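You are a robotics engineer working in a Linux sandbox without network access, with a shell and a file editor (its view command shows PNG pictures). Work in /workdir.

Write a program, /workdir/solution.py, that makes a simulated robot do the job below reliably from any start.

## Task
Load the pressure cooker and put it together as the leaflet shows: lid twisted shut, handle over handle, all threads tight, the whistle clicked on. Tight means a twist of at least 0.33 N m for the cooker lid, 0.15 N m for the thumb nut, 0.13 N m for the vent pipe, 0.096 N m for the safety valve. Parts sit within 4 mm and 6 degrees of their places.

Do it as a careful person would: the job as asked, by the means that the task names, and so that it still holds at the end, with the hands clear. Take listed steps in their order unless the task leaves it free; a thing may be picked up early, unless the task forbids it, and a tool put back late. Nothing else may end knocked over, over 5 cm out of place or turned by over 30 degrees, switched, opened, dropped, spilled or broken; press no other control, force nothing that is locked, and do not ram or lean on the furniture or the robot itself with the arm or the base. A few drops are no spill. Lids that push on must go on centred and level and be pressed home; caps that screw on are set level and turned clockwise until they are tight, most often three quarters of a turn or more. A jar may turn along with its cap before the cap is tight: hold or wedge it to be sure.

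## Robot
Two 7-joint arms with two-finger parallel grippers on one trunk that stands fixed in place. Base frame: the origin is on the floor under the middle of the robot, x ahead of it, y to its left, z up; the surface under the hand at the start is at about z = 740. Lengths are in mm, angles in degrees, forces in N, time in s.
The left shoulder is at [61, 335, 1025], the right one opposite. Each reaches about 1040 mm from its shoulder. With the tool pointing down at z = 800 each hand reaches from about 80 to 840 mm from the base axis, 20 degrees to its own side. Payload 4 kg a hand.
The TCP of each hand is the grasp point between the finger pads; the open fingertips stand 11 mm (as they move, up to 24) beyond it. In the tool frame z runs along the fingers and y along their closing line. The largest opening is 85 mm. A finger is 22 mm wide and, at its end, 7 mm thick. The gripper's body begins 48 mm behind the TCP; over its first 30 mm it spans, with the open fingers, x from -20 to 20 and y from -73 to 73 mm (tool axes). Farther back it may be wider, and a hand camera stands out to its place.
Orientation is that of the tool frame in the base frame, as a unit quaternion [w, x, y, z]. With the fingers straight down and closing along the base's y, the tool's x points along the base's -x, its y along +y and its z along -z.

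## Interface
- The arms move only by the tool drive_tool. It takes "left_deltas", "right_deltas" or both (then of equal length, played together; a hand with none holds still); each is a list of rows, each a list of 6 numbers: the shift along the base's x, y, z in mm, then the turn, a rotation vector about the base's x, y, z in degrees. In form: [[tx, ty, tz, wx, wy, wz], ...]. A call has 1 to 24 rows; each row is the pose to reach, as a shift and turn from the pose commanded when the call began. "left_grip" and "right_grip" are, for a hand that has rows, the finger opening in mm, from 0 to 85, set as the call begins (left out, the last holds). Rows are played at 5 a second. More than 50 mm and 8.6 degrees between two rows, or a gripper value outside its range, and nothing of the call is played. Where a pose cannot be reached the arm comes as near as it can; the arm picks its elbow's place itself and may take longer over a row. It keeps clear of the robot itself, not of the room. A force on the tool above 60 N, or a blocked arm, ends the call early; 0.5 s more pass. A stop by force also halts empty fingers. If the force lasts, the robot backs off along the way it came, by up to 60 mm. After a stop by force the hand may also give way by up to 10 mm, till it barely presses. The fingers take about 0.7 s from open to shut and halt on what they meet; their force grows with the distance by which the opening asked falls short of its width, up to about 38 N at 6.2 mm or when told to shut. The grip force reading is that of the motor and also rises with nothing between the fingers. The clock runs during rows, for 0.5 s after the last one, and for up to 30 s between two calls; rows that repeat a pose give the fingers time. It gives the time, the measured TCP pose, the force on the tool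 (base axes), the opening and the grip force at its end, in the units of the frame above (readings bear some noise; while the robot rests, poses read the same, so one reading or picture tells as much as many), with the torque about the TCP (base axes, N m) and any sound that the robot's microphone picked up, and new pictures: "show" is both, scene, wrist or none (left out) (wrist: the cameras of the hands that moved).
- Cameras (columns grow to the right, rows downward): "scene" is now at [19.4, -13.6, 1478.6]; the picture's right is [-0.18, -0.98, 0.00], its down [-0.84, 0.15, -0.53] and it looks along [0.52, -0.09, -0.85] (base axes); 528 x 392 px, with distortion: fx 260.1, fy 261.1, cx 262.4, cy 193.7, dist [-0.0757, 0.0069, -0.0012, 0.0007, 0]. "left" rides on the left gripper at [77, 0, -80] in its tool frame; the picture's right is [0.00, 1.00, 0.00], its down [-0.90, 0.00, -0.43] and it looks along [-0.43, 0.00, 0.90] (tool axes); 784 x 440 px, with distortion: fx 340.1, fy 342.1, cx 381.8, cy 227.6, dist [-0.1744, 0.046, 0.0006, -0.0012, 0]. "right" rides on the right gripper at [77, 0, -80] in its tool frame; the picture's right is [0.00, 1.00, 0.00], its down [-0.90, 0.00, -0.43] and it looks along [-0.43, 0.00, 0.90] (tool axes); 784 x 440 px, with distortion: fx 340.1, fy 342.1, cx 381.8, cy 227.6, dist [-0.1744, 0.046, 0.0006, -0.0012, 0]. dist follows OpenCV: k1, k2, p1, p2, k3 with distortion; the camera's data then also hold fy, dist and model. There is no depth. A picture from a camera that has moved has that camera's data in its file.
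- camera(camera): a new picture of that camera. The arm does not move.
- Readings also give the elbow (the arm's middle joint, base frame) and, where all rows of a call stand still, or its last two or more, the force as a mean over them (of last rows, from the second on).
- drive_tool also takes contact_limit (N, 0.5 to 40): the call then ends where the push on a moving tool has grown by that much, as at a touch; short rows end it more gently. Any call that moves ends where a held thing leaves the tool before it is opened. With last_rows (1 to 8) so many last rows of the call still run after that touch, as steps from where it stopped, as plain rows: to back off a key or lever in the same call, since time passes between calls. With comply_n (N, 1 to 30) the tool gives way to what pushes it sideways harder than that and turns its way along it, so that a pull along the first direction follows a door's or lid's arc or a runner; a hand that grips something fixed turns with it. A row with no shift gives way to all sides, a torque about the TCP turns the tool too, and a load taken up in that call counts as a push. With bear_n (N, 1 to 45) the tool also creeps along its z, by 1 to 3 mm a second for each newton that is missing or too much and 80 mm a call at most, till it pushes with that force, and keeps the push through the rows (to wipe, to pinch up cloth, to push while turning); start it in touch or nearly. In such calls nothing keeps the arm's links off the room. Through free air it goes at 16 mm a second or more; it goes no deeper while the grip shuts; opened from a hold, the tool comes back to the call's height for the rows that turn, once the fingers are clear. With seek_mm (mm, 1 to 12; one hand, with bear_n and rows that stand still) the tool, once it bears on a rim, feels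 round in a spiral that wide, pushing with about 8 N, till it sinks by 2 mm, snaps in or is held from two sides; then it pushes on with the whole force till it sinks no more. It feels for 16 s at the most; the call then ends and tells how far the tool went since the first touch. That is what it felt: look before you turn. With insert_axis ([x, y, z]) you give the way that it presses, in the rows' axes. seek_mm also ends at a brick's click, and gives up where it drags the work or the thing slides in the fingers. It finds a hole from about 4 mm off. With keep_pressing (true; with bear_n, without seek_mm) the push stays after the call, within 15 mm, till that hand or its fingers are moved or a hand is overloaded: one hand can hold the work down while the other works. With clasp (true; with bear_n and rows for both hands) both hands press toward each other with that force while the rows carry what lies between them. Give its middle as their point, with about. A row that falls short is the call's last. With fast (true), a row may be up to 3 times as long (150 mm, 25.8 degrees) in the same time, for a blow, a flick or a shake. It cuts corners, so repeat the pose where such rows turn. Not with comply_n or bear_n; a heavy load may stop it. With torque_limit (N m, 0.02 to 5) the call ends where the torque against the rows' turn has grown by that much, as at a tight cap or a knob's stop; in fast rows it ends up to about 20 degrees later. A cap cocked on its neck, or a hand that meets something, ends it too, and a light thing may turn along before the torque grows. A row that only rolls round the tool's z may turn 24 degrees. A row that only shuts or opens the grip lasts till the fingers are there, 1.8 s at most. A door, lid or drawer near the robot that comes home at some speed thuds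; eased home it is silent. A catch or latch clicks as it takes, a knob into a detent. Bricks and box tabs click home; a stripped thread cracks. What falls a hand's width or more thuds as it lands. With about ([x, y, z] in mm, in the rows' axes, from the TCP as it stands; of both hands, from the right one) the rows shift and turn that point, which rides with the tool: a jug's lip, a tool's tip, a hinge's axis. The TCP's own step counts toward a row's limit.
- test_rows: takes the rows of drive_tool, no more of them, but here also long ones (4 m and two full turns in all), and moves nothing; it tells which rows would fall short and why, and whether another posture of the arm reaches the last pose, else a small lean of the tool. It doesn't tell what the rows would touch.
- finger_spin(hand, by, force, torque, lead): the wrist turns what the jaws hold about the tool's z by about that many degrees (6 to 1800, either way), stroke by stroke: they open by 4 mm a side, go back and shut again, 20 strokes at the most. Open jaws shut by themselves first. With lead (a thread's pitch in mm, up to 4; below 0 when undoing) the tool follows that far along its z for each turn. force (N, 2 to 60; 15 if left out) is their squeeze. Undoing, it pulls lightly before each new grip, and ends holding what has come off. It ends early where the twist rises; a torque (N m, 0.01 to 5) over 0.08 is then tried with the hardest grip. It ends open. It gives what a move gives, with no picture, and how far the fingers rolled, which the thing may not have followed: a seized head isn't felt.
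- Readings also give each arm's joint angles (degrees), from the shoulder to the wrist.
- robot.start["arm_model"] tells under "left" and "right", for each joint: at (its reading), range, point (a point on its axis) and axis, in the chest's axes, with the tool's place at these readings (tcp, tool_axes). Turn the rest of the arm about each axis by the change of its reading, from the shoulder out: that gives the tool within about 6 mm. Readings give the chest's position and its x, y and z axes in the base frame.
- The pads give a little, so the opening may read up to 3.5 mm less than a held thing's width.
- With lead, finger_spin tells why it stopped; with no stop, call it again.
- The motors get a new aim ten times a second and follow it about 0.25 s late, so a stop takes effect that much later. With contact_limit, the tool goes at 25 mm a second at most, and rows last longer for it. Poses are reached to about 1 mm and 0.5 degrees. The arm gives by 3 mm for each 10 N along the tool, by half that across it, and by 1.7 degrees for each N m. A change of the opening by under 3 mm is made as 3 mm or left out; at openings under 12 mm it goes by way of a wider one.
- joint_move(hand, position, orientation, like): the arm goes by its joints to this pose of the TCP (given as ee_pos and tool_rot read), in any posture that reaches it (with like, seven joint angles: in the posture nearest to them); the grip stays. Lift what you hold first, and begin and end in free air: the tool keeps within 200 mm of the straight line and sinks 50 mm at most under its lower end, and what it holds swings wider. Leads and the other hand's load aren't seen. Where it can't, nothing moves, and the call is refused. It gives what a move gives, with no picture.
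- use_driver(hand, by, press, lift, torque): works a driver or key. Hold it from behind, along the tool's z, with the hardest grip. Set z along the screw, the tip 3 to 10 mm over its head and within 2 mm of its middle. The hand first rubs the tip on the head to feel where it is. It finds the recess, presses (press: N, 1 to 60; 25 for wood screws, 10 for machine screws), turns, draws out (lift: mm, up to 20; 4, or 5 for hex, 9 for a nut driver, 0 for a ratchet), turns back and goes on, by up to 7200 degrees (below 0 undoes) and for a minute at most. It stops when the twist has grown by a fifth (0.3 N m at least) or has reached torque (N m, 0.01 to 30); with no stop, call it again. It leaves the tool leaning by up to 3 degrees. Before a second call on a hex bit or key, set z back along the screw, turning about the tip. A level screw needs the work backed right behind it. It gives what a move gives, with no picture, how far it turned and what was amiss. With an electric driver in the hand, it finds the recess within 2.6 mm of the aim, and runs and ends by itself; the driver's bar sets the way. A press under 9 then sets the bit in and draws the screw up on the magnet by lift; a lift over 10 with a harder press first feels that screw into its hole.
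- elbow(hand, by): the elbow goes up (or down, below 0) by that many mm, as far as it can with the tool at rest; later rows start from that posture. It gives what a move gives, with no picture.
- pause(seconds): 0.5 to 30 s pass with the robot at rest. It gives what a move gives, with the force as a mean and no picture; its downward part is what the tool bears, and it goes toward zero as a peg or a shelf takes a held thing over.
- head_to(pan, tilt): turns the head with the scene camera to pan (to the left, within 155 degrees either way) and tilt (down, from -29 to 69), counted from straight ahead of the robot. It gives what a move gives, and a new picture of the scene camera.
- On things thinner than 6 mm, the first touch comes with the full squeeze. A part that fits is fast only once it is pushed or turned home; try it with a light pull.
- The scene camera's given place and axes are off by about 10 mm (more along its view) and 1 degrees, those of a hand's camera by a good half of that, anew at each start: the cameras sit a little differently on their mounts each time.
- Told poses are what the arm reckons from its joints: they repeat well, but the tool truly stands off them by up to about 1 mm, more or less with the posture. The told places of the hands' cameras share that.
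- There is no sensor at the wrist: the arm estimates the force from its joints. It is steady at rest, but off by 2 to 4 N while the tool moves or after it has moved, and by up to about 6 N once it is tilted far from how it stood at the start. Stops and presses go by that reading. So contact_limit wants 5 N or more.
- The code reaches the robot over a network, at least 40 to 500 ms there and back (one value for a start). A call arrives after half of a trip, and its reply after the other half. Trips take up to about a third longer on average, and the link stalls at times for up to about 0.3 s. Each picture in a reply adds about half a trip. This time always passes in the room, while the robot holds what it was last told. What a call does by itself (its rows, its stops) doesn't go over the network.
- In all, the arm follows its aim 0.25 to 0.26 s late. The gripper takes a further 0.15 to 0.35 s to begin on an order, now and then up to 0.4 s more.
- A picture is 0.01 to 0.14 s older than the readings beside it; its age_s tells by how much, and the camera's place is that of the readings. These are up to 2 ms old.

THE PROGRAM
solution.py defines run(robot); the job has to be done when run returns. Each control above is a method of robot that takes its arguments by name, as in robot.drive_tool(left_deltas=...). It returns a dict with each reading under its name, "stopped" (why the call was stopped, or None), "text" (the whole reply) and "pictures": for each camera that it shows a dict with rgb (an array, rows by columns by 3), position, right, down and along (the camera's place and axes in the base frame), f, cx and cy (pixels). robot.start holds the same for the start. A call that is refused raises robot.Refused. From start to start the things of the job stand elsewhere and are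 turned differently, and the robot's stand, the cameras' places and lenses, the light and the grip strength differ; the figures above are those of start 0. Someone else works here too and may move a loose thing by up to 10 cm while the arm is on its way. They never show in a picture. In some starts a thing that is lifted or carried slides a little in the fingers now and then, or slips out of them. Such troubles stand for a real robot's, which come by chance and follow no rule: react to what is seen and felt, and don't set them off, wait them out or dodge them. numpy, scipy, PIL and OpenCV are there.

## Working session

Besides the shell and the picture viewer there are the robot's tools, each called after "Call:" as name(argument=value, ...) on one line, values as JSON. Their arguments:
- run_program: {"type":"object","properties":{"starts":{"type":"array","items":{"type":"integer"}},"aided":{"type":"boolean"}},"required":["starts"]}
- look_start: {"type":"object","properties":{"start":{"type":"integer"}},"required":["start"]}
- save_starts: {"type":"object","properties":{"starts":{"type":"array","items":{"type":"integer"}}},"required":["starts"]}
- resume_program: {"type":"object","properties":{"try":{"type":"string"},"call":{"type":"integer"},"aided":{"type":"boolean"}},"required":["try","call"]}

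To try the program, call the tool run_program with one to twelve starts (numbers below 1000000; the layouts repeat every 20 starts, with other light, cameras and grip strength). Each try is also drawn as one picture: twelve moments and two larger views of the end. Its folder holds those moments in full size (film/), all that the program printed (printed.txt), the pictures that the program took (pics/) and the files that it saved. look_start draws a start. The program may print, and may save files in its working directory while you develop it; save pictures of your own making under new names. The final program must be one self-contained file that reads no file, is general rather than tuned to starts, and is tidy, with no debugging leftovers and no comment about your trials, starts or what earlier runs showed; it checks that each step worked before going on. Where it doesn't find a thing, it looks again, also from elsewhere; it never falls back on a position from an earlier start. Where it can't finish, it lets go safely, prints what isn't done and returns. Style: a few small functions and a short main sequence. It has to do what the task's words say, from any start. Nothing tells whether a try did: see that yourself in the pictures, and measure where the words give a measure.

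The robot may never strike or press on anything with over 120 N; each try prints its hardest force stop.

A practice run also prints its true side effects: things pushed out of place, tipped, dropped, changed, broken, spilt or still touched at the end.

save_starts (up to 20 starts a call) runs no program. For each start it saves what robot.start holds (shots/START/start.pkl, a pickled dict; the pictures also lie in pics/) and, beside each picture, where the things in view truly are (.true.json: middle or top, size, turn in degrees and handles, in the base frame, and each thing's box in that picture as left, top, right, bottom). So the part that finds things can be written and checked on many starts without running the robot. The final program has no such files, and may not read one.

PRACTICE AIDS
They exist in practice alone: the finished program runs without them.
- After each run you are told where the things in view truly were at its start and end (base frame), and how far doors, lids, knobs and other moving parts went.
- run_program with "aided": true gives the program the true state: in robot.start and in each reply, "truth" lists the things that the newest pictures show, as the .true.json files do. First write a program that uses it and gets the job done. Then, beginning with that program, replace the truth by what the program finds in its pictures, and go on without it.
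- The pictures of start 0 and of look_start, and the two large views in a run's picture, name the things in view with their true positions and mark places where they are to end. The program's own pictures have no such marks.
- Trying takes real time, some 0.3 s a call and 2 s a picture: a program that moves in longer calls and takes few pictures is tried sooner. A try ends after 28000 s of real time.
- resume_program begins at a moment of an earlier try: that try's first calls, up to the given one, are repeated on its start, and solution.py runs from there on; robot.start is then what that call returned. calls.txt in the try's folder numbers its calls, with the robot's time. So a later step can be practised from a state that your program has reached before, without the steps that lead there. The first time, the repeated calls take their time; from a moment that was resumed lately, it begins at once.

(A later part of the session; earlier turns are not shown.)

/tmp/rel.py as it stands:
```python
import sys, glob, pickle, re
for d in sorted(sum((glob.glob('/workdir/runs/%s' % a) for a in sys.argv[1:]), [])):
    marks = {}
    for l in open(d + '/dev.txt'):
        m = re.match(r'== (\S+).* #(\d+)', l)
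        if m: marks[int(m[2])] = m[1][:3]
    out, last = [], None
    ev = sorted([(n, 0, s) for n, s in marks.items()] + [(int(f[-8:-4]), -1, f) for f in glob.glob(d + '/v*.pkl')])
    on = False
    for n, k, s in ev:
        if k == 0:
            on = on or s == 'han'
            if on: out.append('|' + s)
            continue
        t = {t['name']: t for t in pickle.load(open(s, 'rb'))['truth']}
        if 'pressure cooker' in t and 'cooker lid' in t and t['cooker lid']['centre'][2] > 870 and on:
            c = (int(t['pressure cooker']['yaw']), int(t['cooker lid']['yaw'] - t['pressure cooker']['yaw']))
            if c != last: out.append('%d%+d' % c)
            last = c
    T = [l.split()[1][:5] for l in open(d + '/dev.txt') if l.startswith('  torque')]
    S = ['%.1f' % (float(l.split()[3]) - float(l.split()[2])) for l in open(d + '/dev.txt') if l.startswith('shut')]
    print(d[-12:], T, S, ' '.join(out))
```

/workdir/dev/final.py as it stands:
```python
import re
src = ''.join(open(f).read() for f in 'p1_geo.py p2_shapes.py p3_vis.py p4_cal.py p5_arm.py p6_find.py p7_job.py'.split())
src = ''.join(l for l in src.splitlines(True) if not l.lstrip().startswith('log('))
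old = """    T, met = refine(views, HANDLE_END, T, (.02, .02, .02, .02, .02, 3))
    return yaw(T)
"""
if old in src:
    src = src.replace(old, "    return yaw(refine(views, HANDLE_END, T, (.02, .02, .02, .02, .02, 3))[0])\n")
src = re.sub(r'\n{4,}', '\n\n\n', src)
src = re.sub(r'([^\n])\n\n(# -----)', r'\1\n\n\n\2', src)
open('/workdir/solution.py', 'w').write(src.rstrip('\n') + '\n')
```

Call:
run_program(starts=[381,398,389,386,380,394,382,385], aided=true)

```text
start 381: the program ran to its end; ended at 1473 s after 528 calls; force stops 0; side effects: none; picture: runs/074_start381/film.png
truly, at the start (base frame, mm): pressure cooker middle [592.0, -19.0, 805.0], turned -91.0 degrees; ring trivet middle [488.0, -202.0, 752.0], turned -91.0 degrees; dal pan middle [648.0, -231.0, 765.0], turned -91.0 degrees; rice pan middle [492.0, -360.0, 765.0], turned -91.0 degrees; pan cover middle [489.0, 234.0, 757.0], turned -93.0 degrees; gasket middle [648.0, -231.0, 755.0], turned -91.0 degrees; lid handle middle [640.0, 189.0, 758.0], turned -93.0 degrees; fibre washer middle [466.0, 438.0, 753.0], turned -93.0 degrees; fibre washer middle [464.0, 386.0, 753.0], turned -93.0 degrees; cooker lid middle [647.0, 341.0, 770.0], turned 177.0 degrees; thumb nut middle [519.0, 433.0, 750.0], turned -93.0 degrees; thumb nut middle [517.0, 381.0, 750.0], turned -93.0 degrees; vent pipe middle [697.0, -390.0, 760.0], turned -91.0 degrees; safety valve middle [476.0, 331.0, 752.0], turned -93.0 degrees; whistle weight middle [622.0, -389.0, 761.0], turned -91.0 degrees; cooker pans tray middle [583.0, -283.0, 746.0], turned -91.0 degrees
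truly, at the end (base frame, mm): pressure cooker middle [581.0, -16.0, 805.0], turned -104.0 degrees; lid handle middle [641.0, -29.0, 894.0], turned -104.0 degrees; fibre washer middle [528.0, -3.0, 897.0], turned 77.0 degrees; fibre washer middle [503.0, 40.0, 887.0], turned 77.0 degrees; cooker lid middle [546.0, -7.0, 883.0], turned -103.0 degrees; thumb nut middle [630.0, -27.0, 907.0], turned 88.0 degrees; thumb nut middle [581.0, -15.0, 907.0], turned 152.0 degrees; vent pipe middle [528.0, -3.0, 915.0], turned 48.0 degrees; safety valve middle [504.0, 40.0, 898.0], turned 172.0 degrees; whistle weight middle [528.0, -3.0, 931.0], turned -15.0 degrees; cooker lid tray middle [586.0, 311.0, 746.0], turned -93.0 degrees; cooker pans tray middle [583.0, -283.0, 746.0], turned -91.0 degrees
the vent pipe slipped from the fingers

start 398: the program ran to its end; ended at 1524 s after 567 calls; force stops 0; side effects: none; picture: runs/074_start398/film.png
truly, at the start (base frame, mm): pressure cooker middle [524.0, -8.0, 805.0], turned -77.0 degrees; ring trivet middle [431.0, -227.0, 752.0], turned -91.0 degrees; dal pan middle [591.0, -257.0, 765.0], turned -91.0 degrees; rice pan middle [435.0, -385.0, 765.0], turned -91.0 degrees; pan cover middle [471.0, 238.0, 757.0], turned -82.0 degrees; gasket middle [591.0, -257.0, 755.0], turned -91.0 degrees; lid handle middle [653.0, 176.0, 746.0], turned -83.0 degrees; fibre washer middle [411.0, 434.0, 753.0], turned -82.0 degrees; fibre washer middle [418.0, 383.0, 753.0], turned -82.0 degrees; cooker lid middle [607.0, 372.0, 770.0], turned -172.0 degrees; thumb nut middle [464.0, 439.0, 750.0], turned -82.0 degrees; thumb nut middle [471.0, 387.0, 750.0], turned -82.0 degrees; vent pipe middle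 [639.0, -416.0, 760.0], turned -91.0 degrees; safety valve middle [377.0, 310.0, 748.0], turned 70.0 degrees; whistle weight middle [564.0, -415.0, 761.0], turned -91.0 degrees; cooker pans tray middle [526.0, -309.0, 746.0], turned -91.0 degrees
truly, at the end (base frame, mm): pressure cooker middle [533.0, -14.0, 805.0], turned -90.0 degrees; lid handle middle [595.0, -13.0, 894.0], turned -90.0 degrees; fibre washer middle [480.0, -14.0, 897.0], turned 92.0 degrees; fibre washer middle [445.0, 22.0, 887.0], turned 91.0 degrees; cooker lid middle [497.0, -14.0, 883.0], turned -89.0 degrees; thumb nut middle [584.0, -13.0, 907.0], turned 103.0 degrees; thumb nut middle [534.0, -13.0, 907.0], turned -174.0 degrees; vent pipe middle [480.0, -14.0, 915.0], turned -2.0 degrees; safety valve middle [445.0, 22.0, 898.0], turned -54.0 degrees; whistle weight middle [480.0, -14.0, 931.0], turned 91.0 degrees; cooker pans tray middle [526.0, -309.0, 746.0], turned -91.0 degrees; cooker lid tray middle [552.0, 332.0, 746.0], turned -82.0 degrees
the handle lay against the tray's rim
the whistle slipped from the fingers

start 389: the program ran to its end; ended at 1598 s after 547 calls; force stops 0; side effects: none; picture: runs/074_start389/film.png
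truly, at the start (base frame, mm): pressure cooker middle [589.0, 100.0, 805.0], turned -98.0 degrees; ring trivet middle [496.0, -103.0, 752.0], turned -89.0 degrees; dal pan middle [657.0, -128.0, 765.0], turned -89.0 degrees; rice pan middle [504.0, -261.0, 765.0], turned -89.0 degrees; pan cover middle [504.0, 329.0, 757.0], turned -88.0 degrees; gasket middle [657.0, -128.0, 755.0], turned -89.0 degrees; lid handle middle [658.0, 295.0, 758.0], turned -88.0 degrees; fibre washer middle [466.0, 531.0, 753.0], turned -88.0 degrees; fibre washer middle [468.0, 479.0, 753.0], turned -88.0 degrees; cooker lid middle [654.0, 447.0, 770.0], turned -178.0 degrees; thumb nut middle [519.0, 529.0, 750.0], turned -88.0 degrees; thumb nut middle [521.0, 477.0, 750.0], turned -88.0 degrees; vent pipe middle [710.0, -285.0, 760.0], turned -89.0 degrees; safety valve middle [502.0, 424.0, 752.0], turned 173.0 degrees; whistle weight middle [635.0, -286.0, 761.0], turned -89.0 degrees; cooker pans tray middle [593.0, -182.0, 746.0], turned -89.0 degrees
truly, at the end (base frame, mm): pressure cooker middle [595.0, 93.0, 805.0], turned -110.0 degrees; lid handle middle [653.0, 73.0, 894.0], turned -110.0 degrees; fibre washer middle [525.0, 157.0, 887.0], turned 70.0 degrees; fibre washer middle [545.0, 111.0, 897.0], turned 70.0 degrees; cooker lid middle [562.0, 106.0, 883.0], turned -110.0 degrees; thumb nut middle [643.0, 77.0, 907.0], turned 85.0 degrees; thumb nut middle [596.0, 94.0, 907.0], turned 174.0 degrees; vent pipe middle [545.0, 112.0, 915.0], turned 41.0 degrees; safety valve middle [525.0, 157.0, 898.0], turned 46.0 degrees; whistle weight middle [545.0, 112.0, 931.0], turned -19.0 degrees; cooker lid tray middle [595.0, 413.0, 746.0], turned -88.0 degrees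; cooker pans tray middle [593.0, -182.0, 746.0], turned -89.0 degrees
the thumb nut was not gripped
the vent pipe slipped from the fingers

start 386: the program ran to its end; ended at 1537 s after 508 calls; force stops 0; side effects: none; picture: runs/074_start386/film.png
truly, at the start (base frame, mm): pressure cooker middle [506.0, 74.0, 805.0], turned -97.0 degrees; ring trivet middle [402.0, -131.0, 752.0], turned -91.0 degrees; dal pan middle [561.0, -161.0, 765.0], turned -91.0 degrees; rice pan middle [405.0, -289.0, 765.0], turned -91.0 degrees; pan cover middle [396.0, 353.0, 757.0], turned -96.0 degrees; gasket middle [561.0, -161.0, 755.0], turned -91.0 degrees; lid handle middle [545.0, 300.0, 758.0], turned -96.0 degrees; fibre washer middle [384.0, 558.0, 753.0], turned -96.0 degrees; fibre washer middle [379.0, 506.0, 753.0], turned -96.0 degrees; cooker lid middle [560.0, 452.0, 770.0], turned 174.0 degrees; thumb nut middle [437.0, 550.0, 750.0], turned -96.0 degrees; thumb nut middle [432.0, 498.0, 750.0], turned -96.0 degrees; vent pipe middle [609.0, -320.0, 760.0], turned -91.0 degrees; safety valve middle [425.0, 436.0, 752.0], turned 25.0 degrees; whistle weight middle [534.0, -318.0, 761.0], turned -91.0 degrees; cooker lid tray middle [497.0, 426.0, 746.0], turned -96.0 degrees
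truly, at the end (base frame, mm): pressure cooker middle [512.0, 66.0, 805.0], turned -109.0 degrees; lid handle middle [571.0, 49.0, 894.0], turned -108.0 degrees; fibre washer middle [440.0, 128.0, 887.0], turned 73.0 degrees; fibre washer middle [461.0, 84.0, 897.0], turned 72.0 degrees; cooker lid middle [478.0, 78.0, 883.0], turned -108.0 degrees; thumb nut middle [560.0, 52.0, 907.0], turned 86.0 degrees; thumb nut middle [512.0, 67.0, 907.0], turned 116.0 degrees; vent pipe middle [461.0, 84.0, 915.0], turned -20.0 degrees; safety valve middle [440.0, 128.0, 898.0], turned -72.0 degrees; whistle weight middle [461.0, 84.0, 931.0], turned -19.0 degrees; cooker lid tray middle [497.0, 426.0, 746.0], turned -96.0 degrees; cooker pans tray middle [496.0, -212.0, 746.0], turned -91.0 degrees
the vent pipe slipped from the fingers

start 380: the program ran to its end; ended at 1412 s after 495 calls; force stops 0; side effects: none; picture: runs/074_start380/film.png
truly, at the start (base frame, mm): pressure cooker middle [465.0, -88.0, 805.0], turned -88.0 degrees; ring trivet middle [353.0, -303.0, 752.0], turned -91.0 degrees; dal pan middle [512.0, -334.0, 765.0], turned -91.0 degrees; rice pan middle [355.0, -461.0, 765.0], turned -91.0 degrees; pan cover middle [354.0, 150.0, 757.0], turned -86.0 degrees; gasket middle [512.0, -334.0, 755.0], turned -91.0 degrees; lid handle middle [618.0, 110.0, 757.0], turned 104.0 degrees; fibre washer middle [309.0, 351.0, 753.0], turned -86.0 degrees; fibre washer middle [312.0, 299.0, 753.0], turned -86.0 degrees; cooker lid middle [499.0, 274.0, 770.0], turned -176.0 degrees; thumb nut middle [362.0, 351.0, 750.0], turned -86.0 degrees; thumb nut middle [365.0, 299.0, 750.0], turned -86.0 degrees; vent pipe middle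 [559.0, -494.0, 760.0], turned -91.0 degrees; safety valve middle [331.0, 246.0, 752.0], turned -86.0 degrees; whistle weight middle [484.0, -492.0, 761.0], turned -91.0 degrees; cooker pans tray middle [447.0, -386.0, 746.0], turned -91.0 degrees
truly, at the end (base frame, mm): pressure cooker middle [475.0, -95.0, 805.0], turned -101.0 degrees; lid handle middle [536.0, -106.0, 894.0], turned -101.0 degrees; fibre washer middle [423.0, -84.0, 897.0], turned -100.0 degrees; fibre washer middle [396.0, -43.0, 887.0], turned -100.0 degrees; cooker lid middle [440.0, -88.0, 883.0], turned -101.0 degrees; thumb nut middle [525.0, -104.0, 907.0], turned -133.0 degrees; thumb nut middle [476.0, -94.0, 907.0], turned 164.0 degrees; vent pipe middle [423.0, -84.0, 915.0], turned -14.0 degrees; safety valve middle [396.0, -43.0, 898.0], turned 176.0 degrees; whistle weight middle [423.0, -84.0, 931.0], turned 12.0 degrees; cooker pans tray middle [447.0, -386.0, 746.0], turned -91.0 degrees; cooker lid tray middle [441.0, 238.0, 746.0], turned -86.0 degrees
the whistle slipped from the fingers

start 394: the program ran to its end; ended at 1718 s after 589 calls; force stops 0; side effects: none; picture: runs/074_start394/film.png
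truly, at the start (base frame, mm): pressure cooker middle [667.0, 90.0, 805.0], turned -101.0 degrees; ring trivet middle [539.0, -119.0, 752.0], turned -91.0 degrees; dal pan middle [698.0, -149.0, 765.0], turned -91.0 degrees; rice pan middle [542.0, -277.0, 765.0], turned -91.0 degrees; pan cover middle [544.0, 322.0, 757.0], turned -91.0 degrees; gasket middle [698.0, -149.0, 755.0], turned -91.0 degrees; lid handle middle [696.0, 281.0, 758.0], turned -91.0 degrees; fibre washer middle [516.0, 526.0, 753.0], turned -91.0 degrees; fibre washer middle [515.0, 474.0, 753.0], turned -91.0 degrees; cooker lid middle [699.0, 433.0, 770.0], turned 179.0 degrees; thumb nut middle [569.0, 522.0, 750.0], turned -91.0 degrees; thumb nut middle [568.0, 470.0, 750.0], turned -91.0 degrees; vent pipe middle [747.0, -308.0, 760.0], turned -91.0 degrees; safety valve middle [526.0, 403.0, 752.0], turned 74.0 degrees; whistle weight middle [672.0, -306.0, 761.0], turned -91.0 degrees; cooker pans tray middle [633.0, -201.0, 746.0], turned -91.0 degrees
truly, at the end (base frame, mm): pressure cooker middle [618.0, 82.0, 805.0], turned -113.0 degrees; lid handle middle [676.0, 60.0, 894.0], turned -112.0 degrees; fibre washer middle [550.0, 150.0, 887.0], turned 68.0 degrees; fibre washer middle [568.0, 104.0, 897.0], turned 68.0 degrees; cooker lid middle [585.0, 97.0, 883.0], turned -112.0 degrees; thumb nut middle [664.0, 64.0, 907.0], turned 81.0 degrees; thumb nut middle [618.0, 83.0, 907.0], turned 126.0 degrees; vent pipe middle [568.0, 103.0, 915.0], turned -24.0 degrees; safety valve middle [550.0, 149.0, 898.0], turned -16.0 degrees; whistle weight middle [568.0, 103.0, 931.0], turned -24.0 degrees; cooker lid tray middle [638.0, 402.0, 746.0], turned -91.0 degrees
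the dal pan does not sit right
the rice pan was not gripped
the vent pipe slipped from the fingers

start 382: the program ran to its end; ended at 1590 s after 571 calls; force stops 0; side effects: none; picture: runs/074_start382/film.png
truly, at the start (base frame, mm): pressure cooker middle [484.0, 18.0, 805.0], turned -75.0 degrees; ring trivet middle [348.0, -214.0, 752.0], turned -94.0 degrees; dal pan middle [506.0, -252.0, 765.0], turned -94.0 degrees; rice pan middle [343.0, -372.0, 765.0], turned -94.0 degrees; pan cover middle [367.0, 251.0, 757.0], turned -85.0 degrees; gasket middle [506.0, -252.0, 755.0], turned -94.0 degrees; lid handle middle [603.0, 207.0, 758.0], turned 88.0 degrees; fibre washer middle [317.0, 450.0, 753.0], turned -85.0 degrees; fibre washer middle [321.0, 398.0, 753.0], turned -85.0 degrees; cooker lid middle [509.0, 378.0, 770.0], turned -175.0 degrees; thumb nut middle [370.0, 452.0, 750.0], turned -85.0 degrees; thumb nut middle [374.0, 400.0, 750.0], turned -85.0 degrees; vent pipe middle [546.0, -413.0, 760.0], turned -94.0 degrees; safety valve middle [312.0, 356.0, 752.0], turned 21.0 degrees; whistle weight middle [471.0, -408.0, 761.0], turned -94.0 degrees; cooker pans tray middle [438.0, -300.0, 746.0], turned -94.0 degrees
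truly, at the end (base frame, mm): pressure cooker middle [495.0, 12.0, 805.0], turned -88.0 degrees; lid handle middle [556.0, 14.0, 894.0], turned -88.0 degrees; fibre washer middle [441.0, 10.0, 897.0], turned 92.0 degrees; fibre washer middle [406.0, 44.0, 887.0], turned 92.0 degrees; cooker lid middle [459.0, 10.0, 883.0], turned -88.0 degrees; thumb nut middle [545.0, 14.0, 907.0], turned -167.0 degrees; thumb nut middle [495.0, 12.0, 907.0], turned 163.0 degrees; vent pipe middle [441.0, 10.0, 915.0], turned 1.0 degrees; safety valve middle [405.0, 44.0, 898.0], turned -112.0 degrees; whistle weight middle [441.0, 10.0, 931.0], turned 92.0 degrees; cooker lid tray middle [452.0, 341.0, 746.0], turned -85.0 degrees; cooker pans tray middle [438.0, -300.0, 746.0], turned -94.0 degrees
the thumb nut was not gripped
the whistle slipped from the fingers

start 385: the program ran to its end; ended at 1718 s after 604 calls; force stops 0; side effects: none; picture: runs/074_start385/film.png
truly, at the start (base frame, mm): pressure cooker middle [484.0, 4.0, 805.0], turned -90.0 degrees; ring trivet middle [337.0, -226.0, 752.0], turned -91.0 degrees; dal pan middle [497.0, -255.0, 765.0], turned -91.0 degrees; rice pan middle [341.0, -384.0, 765.0], turned -91.0 degrees; pan cover middle [350.0, 221.0, 757.0], turned -93.0 degrees; gasket middle [497.0, -255.0, 755.0], turned -91.0 degrees; lid handle middle [501.0, 175.0, 758.0], turned -93.0 degrees; fibre washer middle [328.0, 425.0, 753.0], turned -93.0 degrees; fibre washer middle [325.0, 373.0, 753.0], turned -93.0 degrees; cooker lid middle [508.0, 327.0, 770.0], turned 177.0 degrees; thumb nut middle [380.0, 419.0, 750.0], turned -93.0 degrees; thumb nut middle [378.0, 367.0, 750.0], turned -93.0 degrees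; vent pipe middle [546.0, -414.0, 760.0], turned -91.0 degrees; safety valve middle [302.0, 328.0, 752.0], turned 176.0 degrees; whistle weight middle [471.0, -413.0, 761.0], turned -91.0 degrees; cooker pans tray middle [432.0, -307.0, 746.0], turned -91.0 degrees
truly, at the end (base frame, mm): pressure cooker middle [491.0, -2.0, 805.0], turned -103.0 degrees; lid handle middle [552.0, -14.0, 894.0], turned -102.0 degrees; fibre washer middle [412.0, 51.0, 887.0], turned 78.0 degrees; fibre washer middle [438.0, 10.0, 897.0], turned 78.0 degrees; cooker lid middle [456.0, 6.0, 883.0], turned -102.0 degrees; thumb nut middle [540.0, -12.0, 907.0], turned 86.0 degrees; thumb nut middle [491.0, -2.0, 907.0], turned 147.0 degrees; vent pipe middle [438.0, 9.0, 915.0], turned -12.0 degrees; safety valve middle [412.0, 51.0, 898.0], turned 54.0 degrees; whistle weight middle [438.0, 9.0, 931.0], turned -102.0 degrees; cooker pans tray middle [432.0, -307.0, 746.0], turned -91.0 degrees; cooker lid tray middle [447.0, 298.0, 746.0], turned -93.0 degrees
the rice pan was not gripped
the lid slipped from the fingers
the whistle slipped from the fingers
```

```bash
cd /workdir; for d in runs/074_*; do echo $d; grep -E "FORCE|retighten|^shut|torque -?[0-9]|inject|lies|quarter|  !" $d/dev.txt | cut -c1-210; done; python3 /tmp/rel.py '074_*'
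```

```text
runs/074_start380
  torque 0.9648686284441048
shut 1.6585131799447501 -4.6629059509217425 -4.036130907804979 [('pressure cooker', -95.0), ('cooker lid', -94.0), ('cooker pans tray', -91.0)]
  inject drop whistle
  lies 443 whistle up [472.3 -455.8 744.0] y0.0 t0.0 (0, [472.0, -455.0, 761.0])
  FORCE #465 [-2.7 -2.7 18.4] [417.1 -87.4 946.5] y-92.9 t0.4
  FORCE #474 [-1.7 -2.3 19.4] [417.4 -87.6 973.6] y-93.1 t0.3
  FORCE #475 [-2.2 -2.7 22.9] [417.6 -87.5 973.5] y-93.0 t0.3
  FORCE #476 [-2.5 -1.9 26.1] [417.5 -87.7 973.5] y-93.0 t0.5
  FORCE #477 [-3.4 -4.  29.1] [417.6 -87.7 972.5] y-93.0 t0.4
  torque 1.003438843196817
retighten -4.036130907804979 -10.890908961385621 [('pressure cooker', -101.0), ('cooker lid', -101.0), ('cooker pans tray', -91.0)]
runs/074_start381
  torque 0.8610257278508556
shut -1.4936607490509772 -7.641864172398582 -6.951765139064818 [('pressure cooker', -98.0), ('cooker lid', -97.0), ('cooker pans tray', -91.0)]
  inject drop vent pipe
  lies 422 vent pipe side [641.3 -373.9 744.6] y162.4 t0.0 (90, [634.0, -369.0, 754.0])
  quarter 10.5 [21.2 42.9  4.  94.  16.9 57.9 41.5]
  lies 448 vent pipe up [494.5 -284.0 744.0] y-21.4 t0.0 (0, [493.0, -284.0, 760.0])
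  torque 1.0560169502669465
retighten -6.951765139064818 -13.315050206741269 [('pressure cooker', -104.0), ('cooker lid', -103.0), ('cooker pans tray', -91.0)]
runs/074_start382
  torque 1.1067518750793295
shut 14.3928793745218 9.386974141010645 9.182917356041877 [('pressure cooker', -81.0), ('cooker lid', -81.0), ('cooker pans tray', -94.0)]
  !pick #271: the thumb nut was not gripped
  lies 281 thumb nut up [349.6 355.5 744.0] y-0.0 t0.0 (0, [349.0, 356.0, 750.0])
  inject drop whistle
  lies 489 whistle side [443.6 -375.6 742.7] y162.2 t0.0 (90, [437.0, -372.0, 757.0])
  quarter 13 [ 14.7  32.3 -11.9 121.6  30.   47.2  20.1]
  lies 515 whistle up [349.2 -300.0 744.0] y0.0 t0.0 (0, [350.0, -300.0, 761.0])
  FORCE #541 [-1.2 -2.3 18. ] [435.4 6.9 946.9] y-81.1 t0.6
  FORCE #550 [-2.8 -3.4 17.9] [435.2 5.6 973.1] y-80.5 t0.5
  FORCE #551 [-3.2 -4.1 21. ] [435.2 5.7 973.0] y-80.5 t0.5
  FORCE #552 [-3.7 -4.7 24.4] [435.3 5.8 972.9] y-80.5 t0.6
  FORCE #553 [-4.1 -5.1 26.6] [435.1 5.7 972.2] y-80.5 t0.6
  torque 1.3718434664214165
retighten 9.182917356041877 2.024363529124531 [('pressure cooker', -88.0), ('cooker lid', -88.0), ('cooker pans tray', -94.0)]
runs/074_start385
  !pick #103: the rice pan was not gripped
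  torque 0.9706360015440832
shut -0.272294348490594 -5.995846678772564 -5.054144864697506 [('pressure cooker', -96.0), ('cooker lid', -95.0), ('cooker leaflet', -91.0)]
  inject drop whistle
  lies 523 whistle side [441.5 -366.6 744.0] y-6.5 t0.0 (90, [450.0, -368.0, 757.0])
  quarter 13 [  4.2  34.  -25.3 122.5  37.9  50.7  11.3]
  lies 550 whistle up [344.4 -308.0 744.0] y0.0 t0.0 (0, [343.0, -308.0, 761.0])
  FORCE #576 [-3.1 -2.  18.8] [433.5 6.2 945.9] y-95.5 t0.6
  FORCE #586 [-2.8 -2.6 19.6] [432.2 5.6 972.2] y-95.5 t0.5
  torque 1.2656645083445806
retighten -5.319995654868919 -11.818062897866533 [('pressure cooker', -103.0), ('cooker lid', -102.0), ('cooker pans tray', -91.0)]
runs/074_start386
  torque 1.117476420927634
shut -6.8790990187371595 -12.469491315328249 -11.543505841522345 [('pressure cooker', -102.0), ('cooker lid', -102.0), ('cooker pans tray', -91.0)]
  inject drop vent pipe
  lies 415 vent pipe up [597.7 -278.7 744.0] y0.1 t0.0 (0, [598.0, -280.0, 760.0])
  FORCE #487 [-1.5 -1.9 20. ] [455.7 82.1 973.2] y-101.0 t0.6
  FORCE #488 [-2.4 -3.8 23.2] [455.8 82.2 973.2] y-101.0 t0.6
  FORCE #489 [-2.3 -2.8 26. ] [455.8 82.1 973.1] y-101.0 t0.7
  FORCE #490 [-3.8 -4.8 27.8] [456.1 81.9 972.1] y-101.1 t0.6
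  torque 1.2918377571707056
retighten -11.543505841522345 -17.687642875985432 [('pressure cooker', -109.0), ('cooker lid', -108.0), ('cooker pans tray', -91.0)]
runs/074_start389
  torque 0.7870208237661023
shut -7.850638282557622 -13.96055926459143 -13.169556925478835 [('pressure cooker', -104.0), ('cooker lid', -103.0), ('cooker pans tray', -89.0)]
  !pick #233: the thumb nut was not gripped
  lies 242 thumb nut up [592.1 431.0 744.0] y-0.0 t0.0 (0, [593.0, 431.0, 750.0])
  inject drop vent pipe
  lies 428 vent pipe side [662.0 -262.0 744.0] y-173.0 t0.0 (90, [654.0, -262.0, 754.0])
  quarter 10.5 [22.7 48.5 -9.8 82.2 22.5 68.6 28. ]
  lies 454 vent pipe up [503.7 -183.3 744.0] y-19.8 t0.0 (0, [504.0, -183.0, 760.0])
  FORCE #528 [-0.5 -2.9 19.7] [539.3 109.5 972.5] y-103.4 t0.8
  FORCE #529 [-1.6 -2.7 20.4] [538.7 109.5 971.7] y-103.4 t0.8
  torque 1.1973539664977713
retighten -13.561067778165485 -20.012509079507385 [('pressure cooker', -110.0), ('cooker lid', -110.0), ('cooker pans tray', -89.0)]
runs/074_start394
  !inspect #109: the dal pan does not sit right
  !pick #166: the rice pan was not gripped
  torque 1.2199743278482154
shut -10.590654966643287 -16.484277114996235 -15.63816352865376 [('pressure cooker', -106.0), ('cooker lid', -105.0), ('cooker leaflet', -86.0)]
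  inject drop vent pipe
  lies 499 vent pipe up [735.2 -267.7 744.0] y-0.8 t0.0 (0, [736.0, -268.0, 760.0])
  torque 1.3009626027816261
retighten -15.765466189567032 -22.245847307986555 [('pressure cooker', -113.0), ('cooker lid', -112.0), ('cooker lid tray', -91.0)]
runs/074_start398
  torque 0.8013411699394284
shut 12.63844121340046 7.104282744245383 7.705969582692738 [('pressure cooker', -83.0), ('cooker lid', -82.0), ('cooker pans tray', -91.0)]
  !pick #209: the handle lay against the tray's rim
  inject drop whistle
  lies 487 whistle side [537.2 -377.8 745.4] y-177.7 t0.0 (90, [526.0, -378.0, 757.0])
  quarter 13 [ 13.6  37.8  -6.4 107.   26.9  52.6  31.2]
  lies 513 whistle up [437.5 -308.2 744.0] y0.0 t0.0 (0, [437.0, -309.0, 761.0])
  FORCE #549 [-1.3 -1.4 18.4] [473.9 -16.9 972.4] y-82.5 t0.2
  torque 0.8401040613984648
retighten 7.705969582692738 0.48854057799234285 [('pressure cooker', -90.0), ('cooker lid', -89.0), ('cooker pans tray', -91.0)]
074_start380 ['0.964', '1.003'] ['0.6'] |han -95+1 |thu |thu |was -94+1 |was |saf |ven -95+1 |whi -95+2 -101+0
074_start381 ['0.861', '1.056'] ['0.7'] |han -98+1 |thu |thu |was -98+2 |was |saf |ven -98+1 |whi -104+1
074_start382 ['1.106', '1.371'] ['-0.2'] |han -81+0 |thu |thu |was |was |saf |ven |whi -81+1 -88+0
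074_start385 ['0.970', '1.265'] ['0.9'] |han -96+1 |thu |thu |was |was |saf |ven |whi -103+1
074_start386 ['1.117', '1.291'] ['0.9'] |han -102+0 -102+1 |thu |thu -103+1 |was |was |saf |ven -102+1 |whi -109+1
074_start389 ['0.787', '1.197'] ['0.8'] |han -104+1 |thu |thu |was -104+2 |was |saf |ven |whi -104+1 -110+0
074_start394 ['1.219', '1.300'] ['0.8'] |han -106+1 |thu |thu |was -107+1 |was |saf |ven |whi -107+2 -113+1
074_start398 ['0.801', '0.840'] ['0.6'] |han -83+1 |thu |thu |was -83+0 |was |saf |ven -83+1 |whi -90+1
```

```bash
cd /workdir/dev; mkdir -p bak074; cp p?_*.py bak074/; python3 final.py; python3 lint.py; cp ../solution.py final_075.py; wc -l ../solution.py; grep -n "log(\|truth\|open(\|pickle" ../solution.py; sed -n 1,40p ../solution.py; grep -n "def retighten" -A14 ../solution.py; awk 'length>130' ../solution.py | wc -l
```

```text
unused in misses {'weight'}
stored only: []
1286 ../solution.py
226:                                 -np.log(top) / .5, np.log(low) / .4, -np.clip((top - low) / top, .05, .3) / .1])
"""Loads a pressure cooker and puts it together with two arms and their hand cameras.

Poses are 4x4 matrices in the base frame (mm, degrees). A part's frame lies in the middle of its
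bottom. A hand's frame lies at its TCP, with z up when the fingers point down, y along the closing
line and the camera on the -x side.
"""
from contextlib import suppress

import cv2
import numpy as np
from numpy.linalg import inv, norm
from scipy.ndimage import gaussian_filter1d
from scipy.spatial.transform import Rotation

TABLE, TRAY, TRAVEL = 740., 744., 990.
REACH, WRIST, FINGERTIP = 726., 309.5, 23.5
CAMERA = np.array([-77., 0., 80.])
FLIP = np.diag([-1., 1., -1.])


class Failure(Exception):
    """The job cannot go on."""


class Trouble(Failure):
    """A step went wrong, but may be tried again."""


class Elsewhere(Trouble):
    """A part is out of this arm's sight or reach."""


# ---------------------------------------------------------------- geometry

def pose(x=0., y=0., z=0., rx=0., ry=0., rz=0.):
    T = np.eye(4)
    T[:3, :3], T[:3, 3] = cv2.Rodrigues(np.radians([rx, ry, rz]))[0], (x, y, z)
    return T


1019:def retighten(arm, shut):
1020-    """The work on the lid can ease it, so it is twisted on past its heading when shut, which takes the pot along."""
1021-    arm.other.park()
1022-    locate(arm, arm.pot)
1023-    shut += min(0, wrap(yaw(arm.pot.pose) - shut))
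1024-    for _ in range(3):
1025-        turn_lid(arm, wrap(yaw(arm.pot.pose) - shut) + 8)
1026-        locate(arm, arm.pot)
1027-        if wrap(shut - yaw(arm.pot.pose)) > 4:
1028-            return
1029-    raise Failure('the lid is not shut tight')
1030-
1031-
1032-MISSES = [(0, 0), *((s * x, s * y) for x, y in ((.9, 0), (.5, .8), (-.5, .8), (1.8, 0), (1.4, .9), (-1.4, .9), (0, 1.7), (2.6, 0))
1033-                    for s in (1, -1))]
5
```

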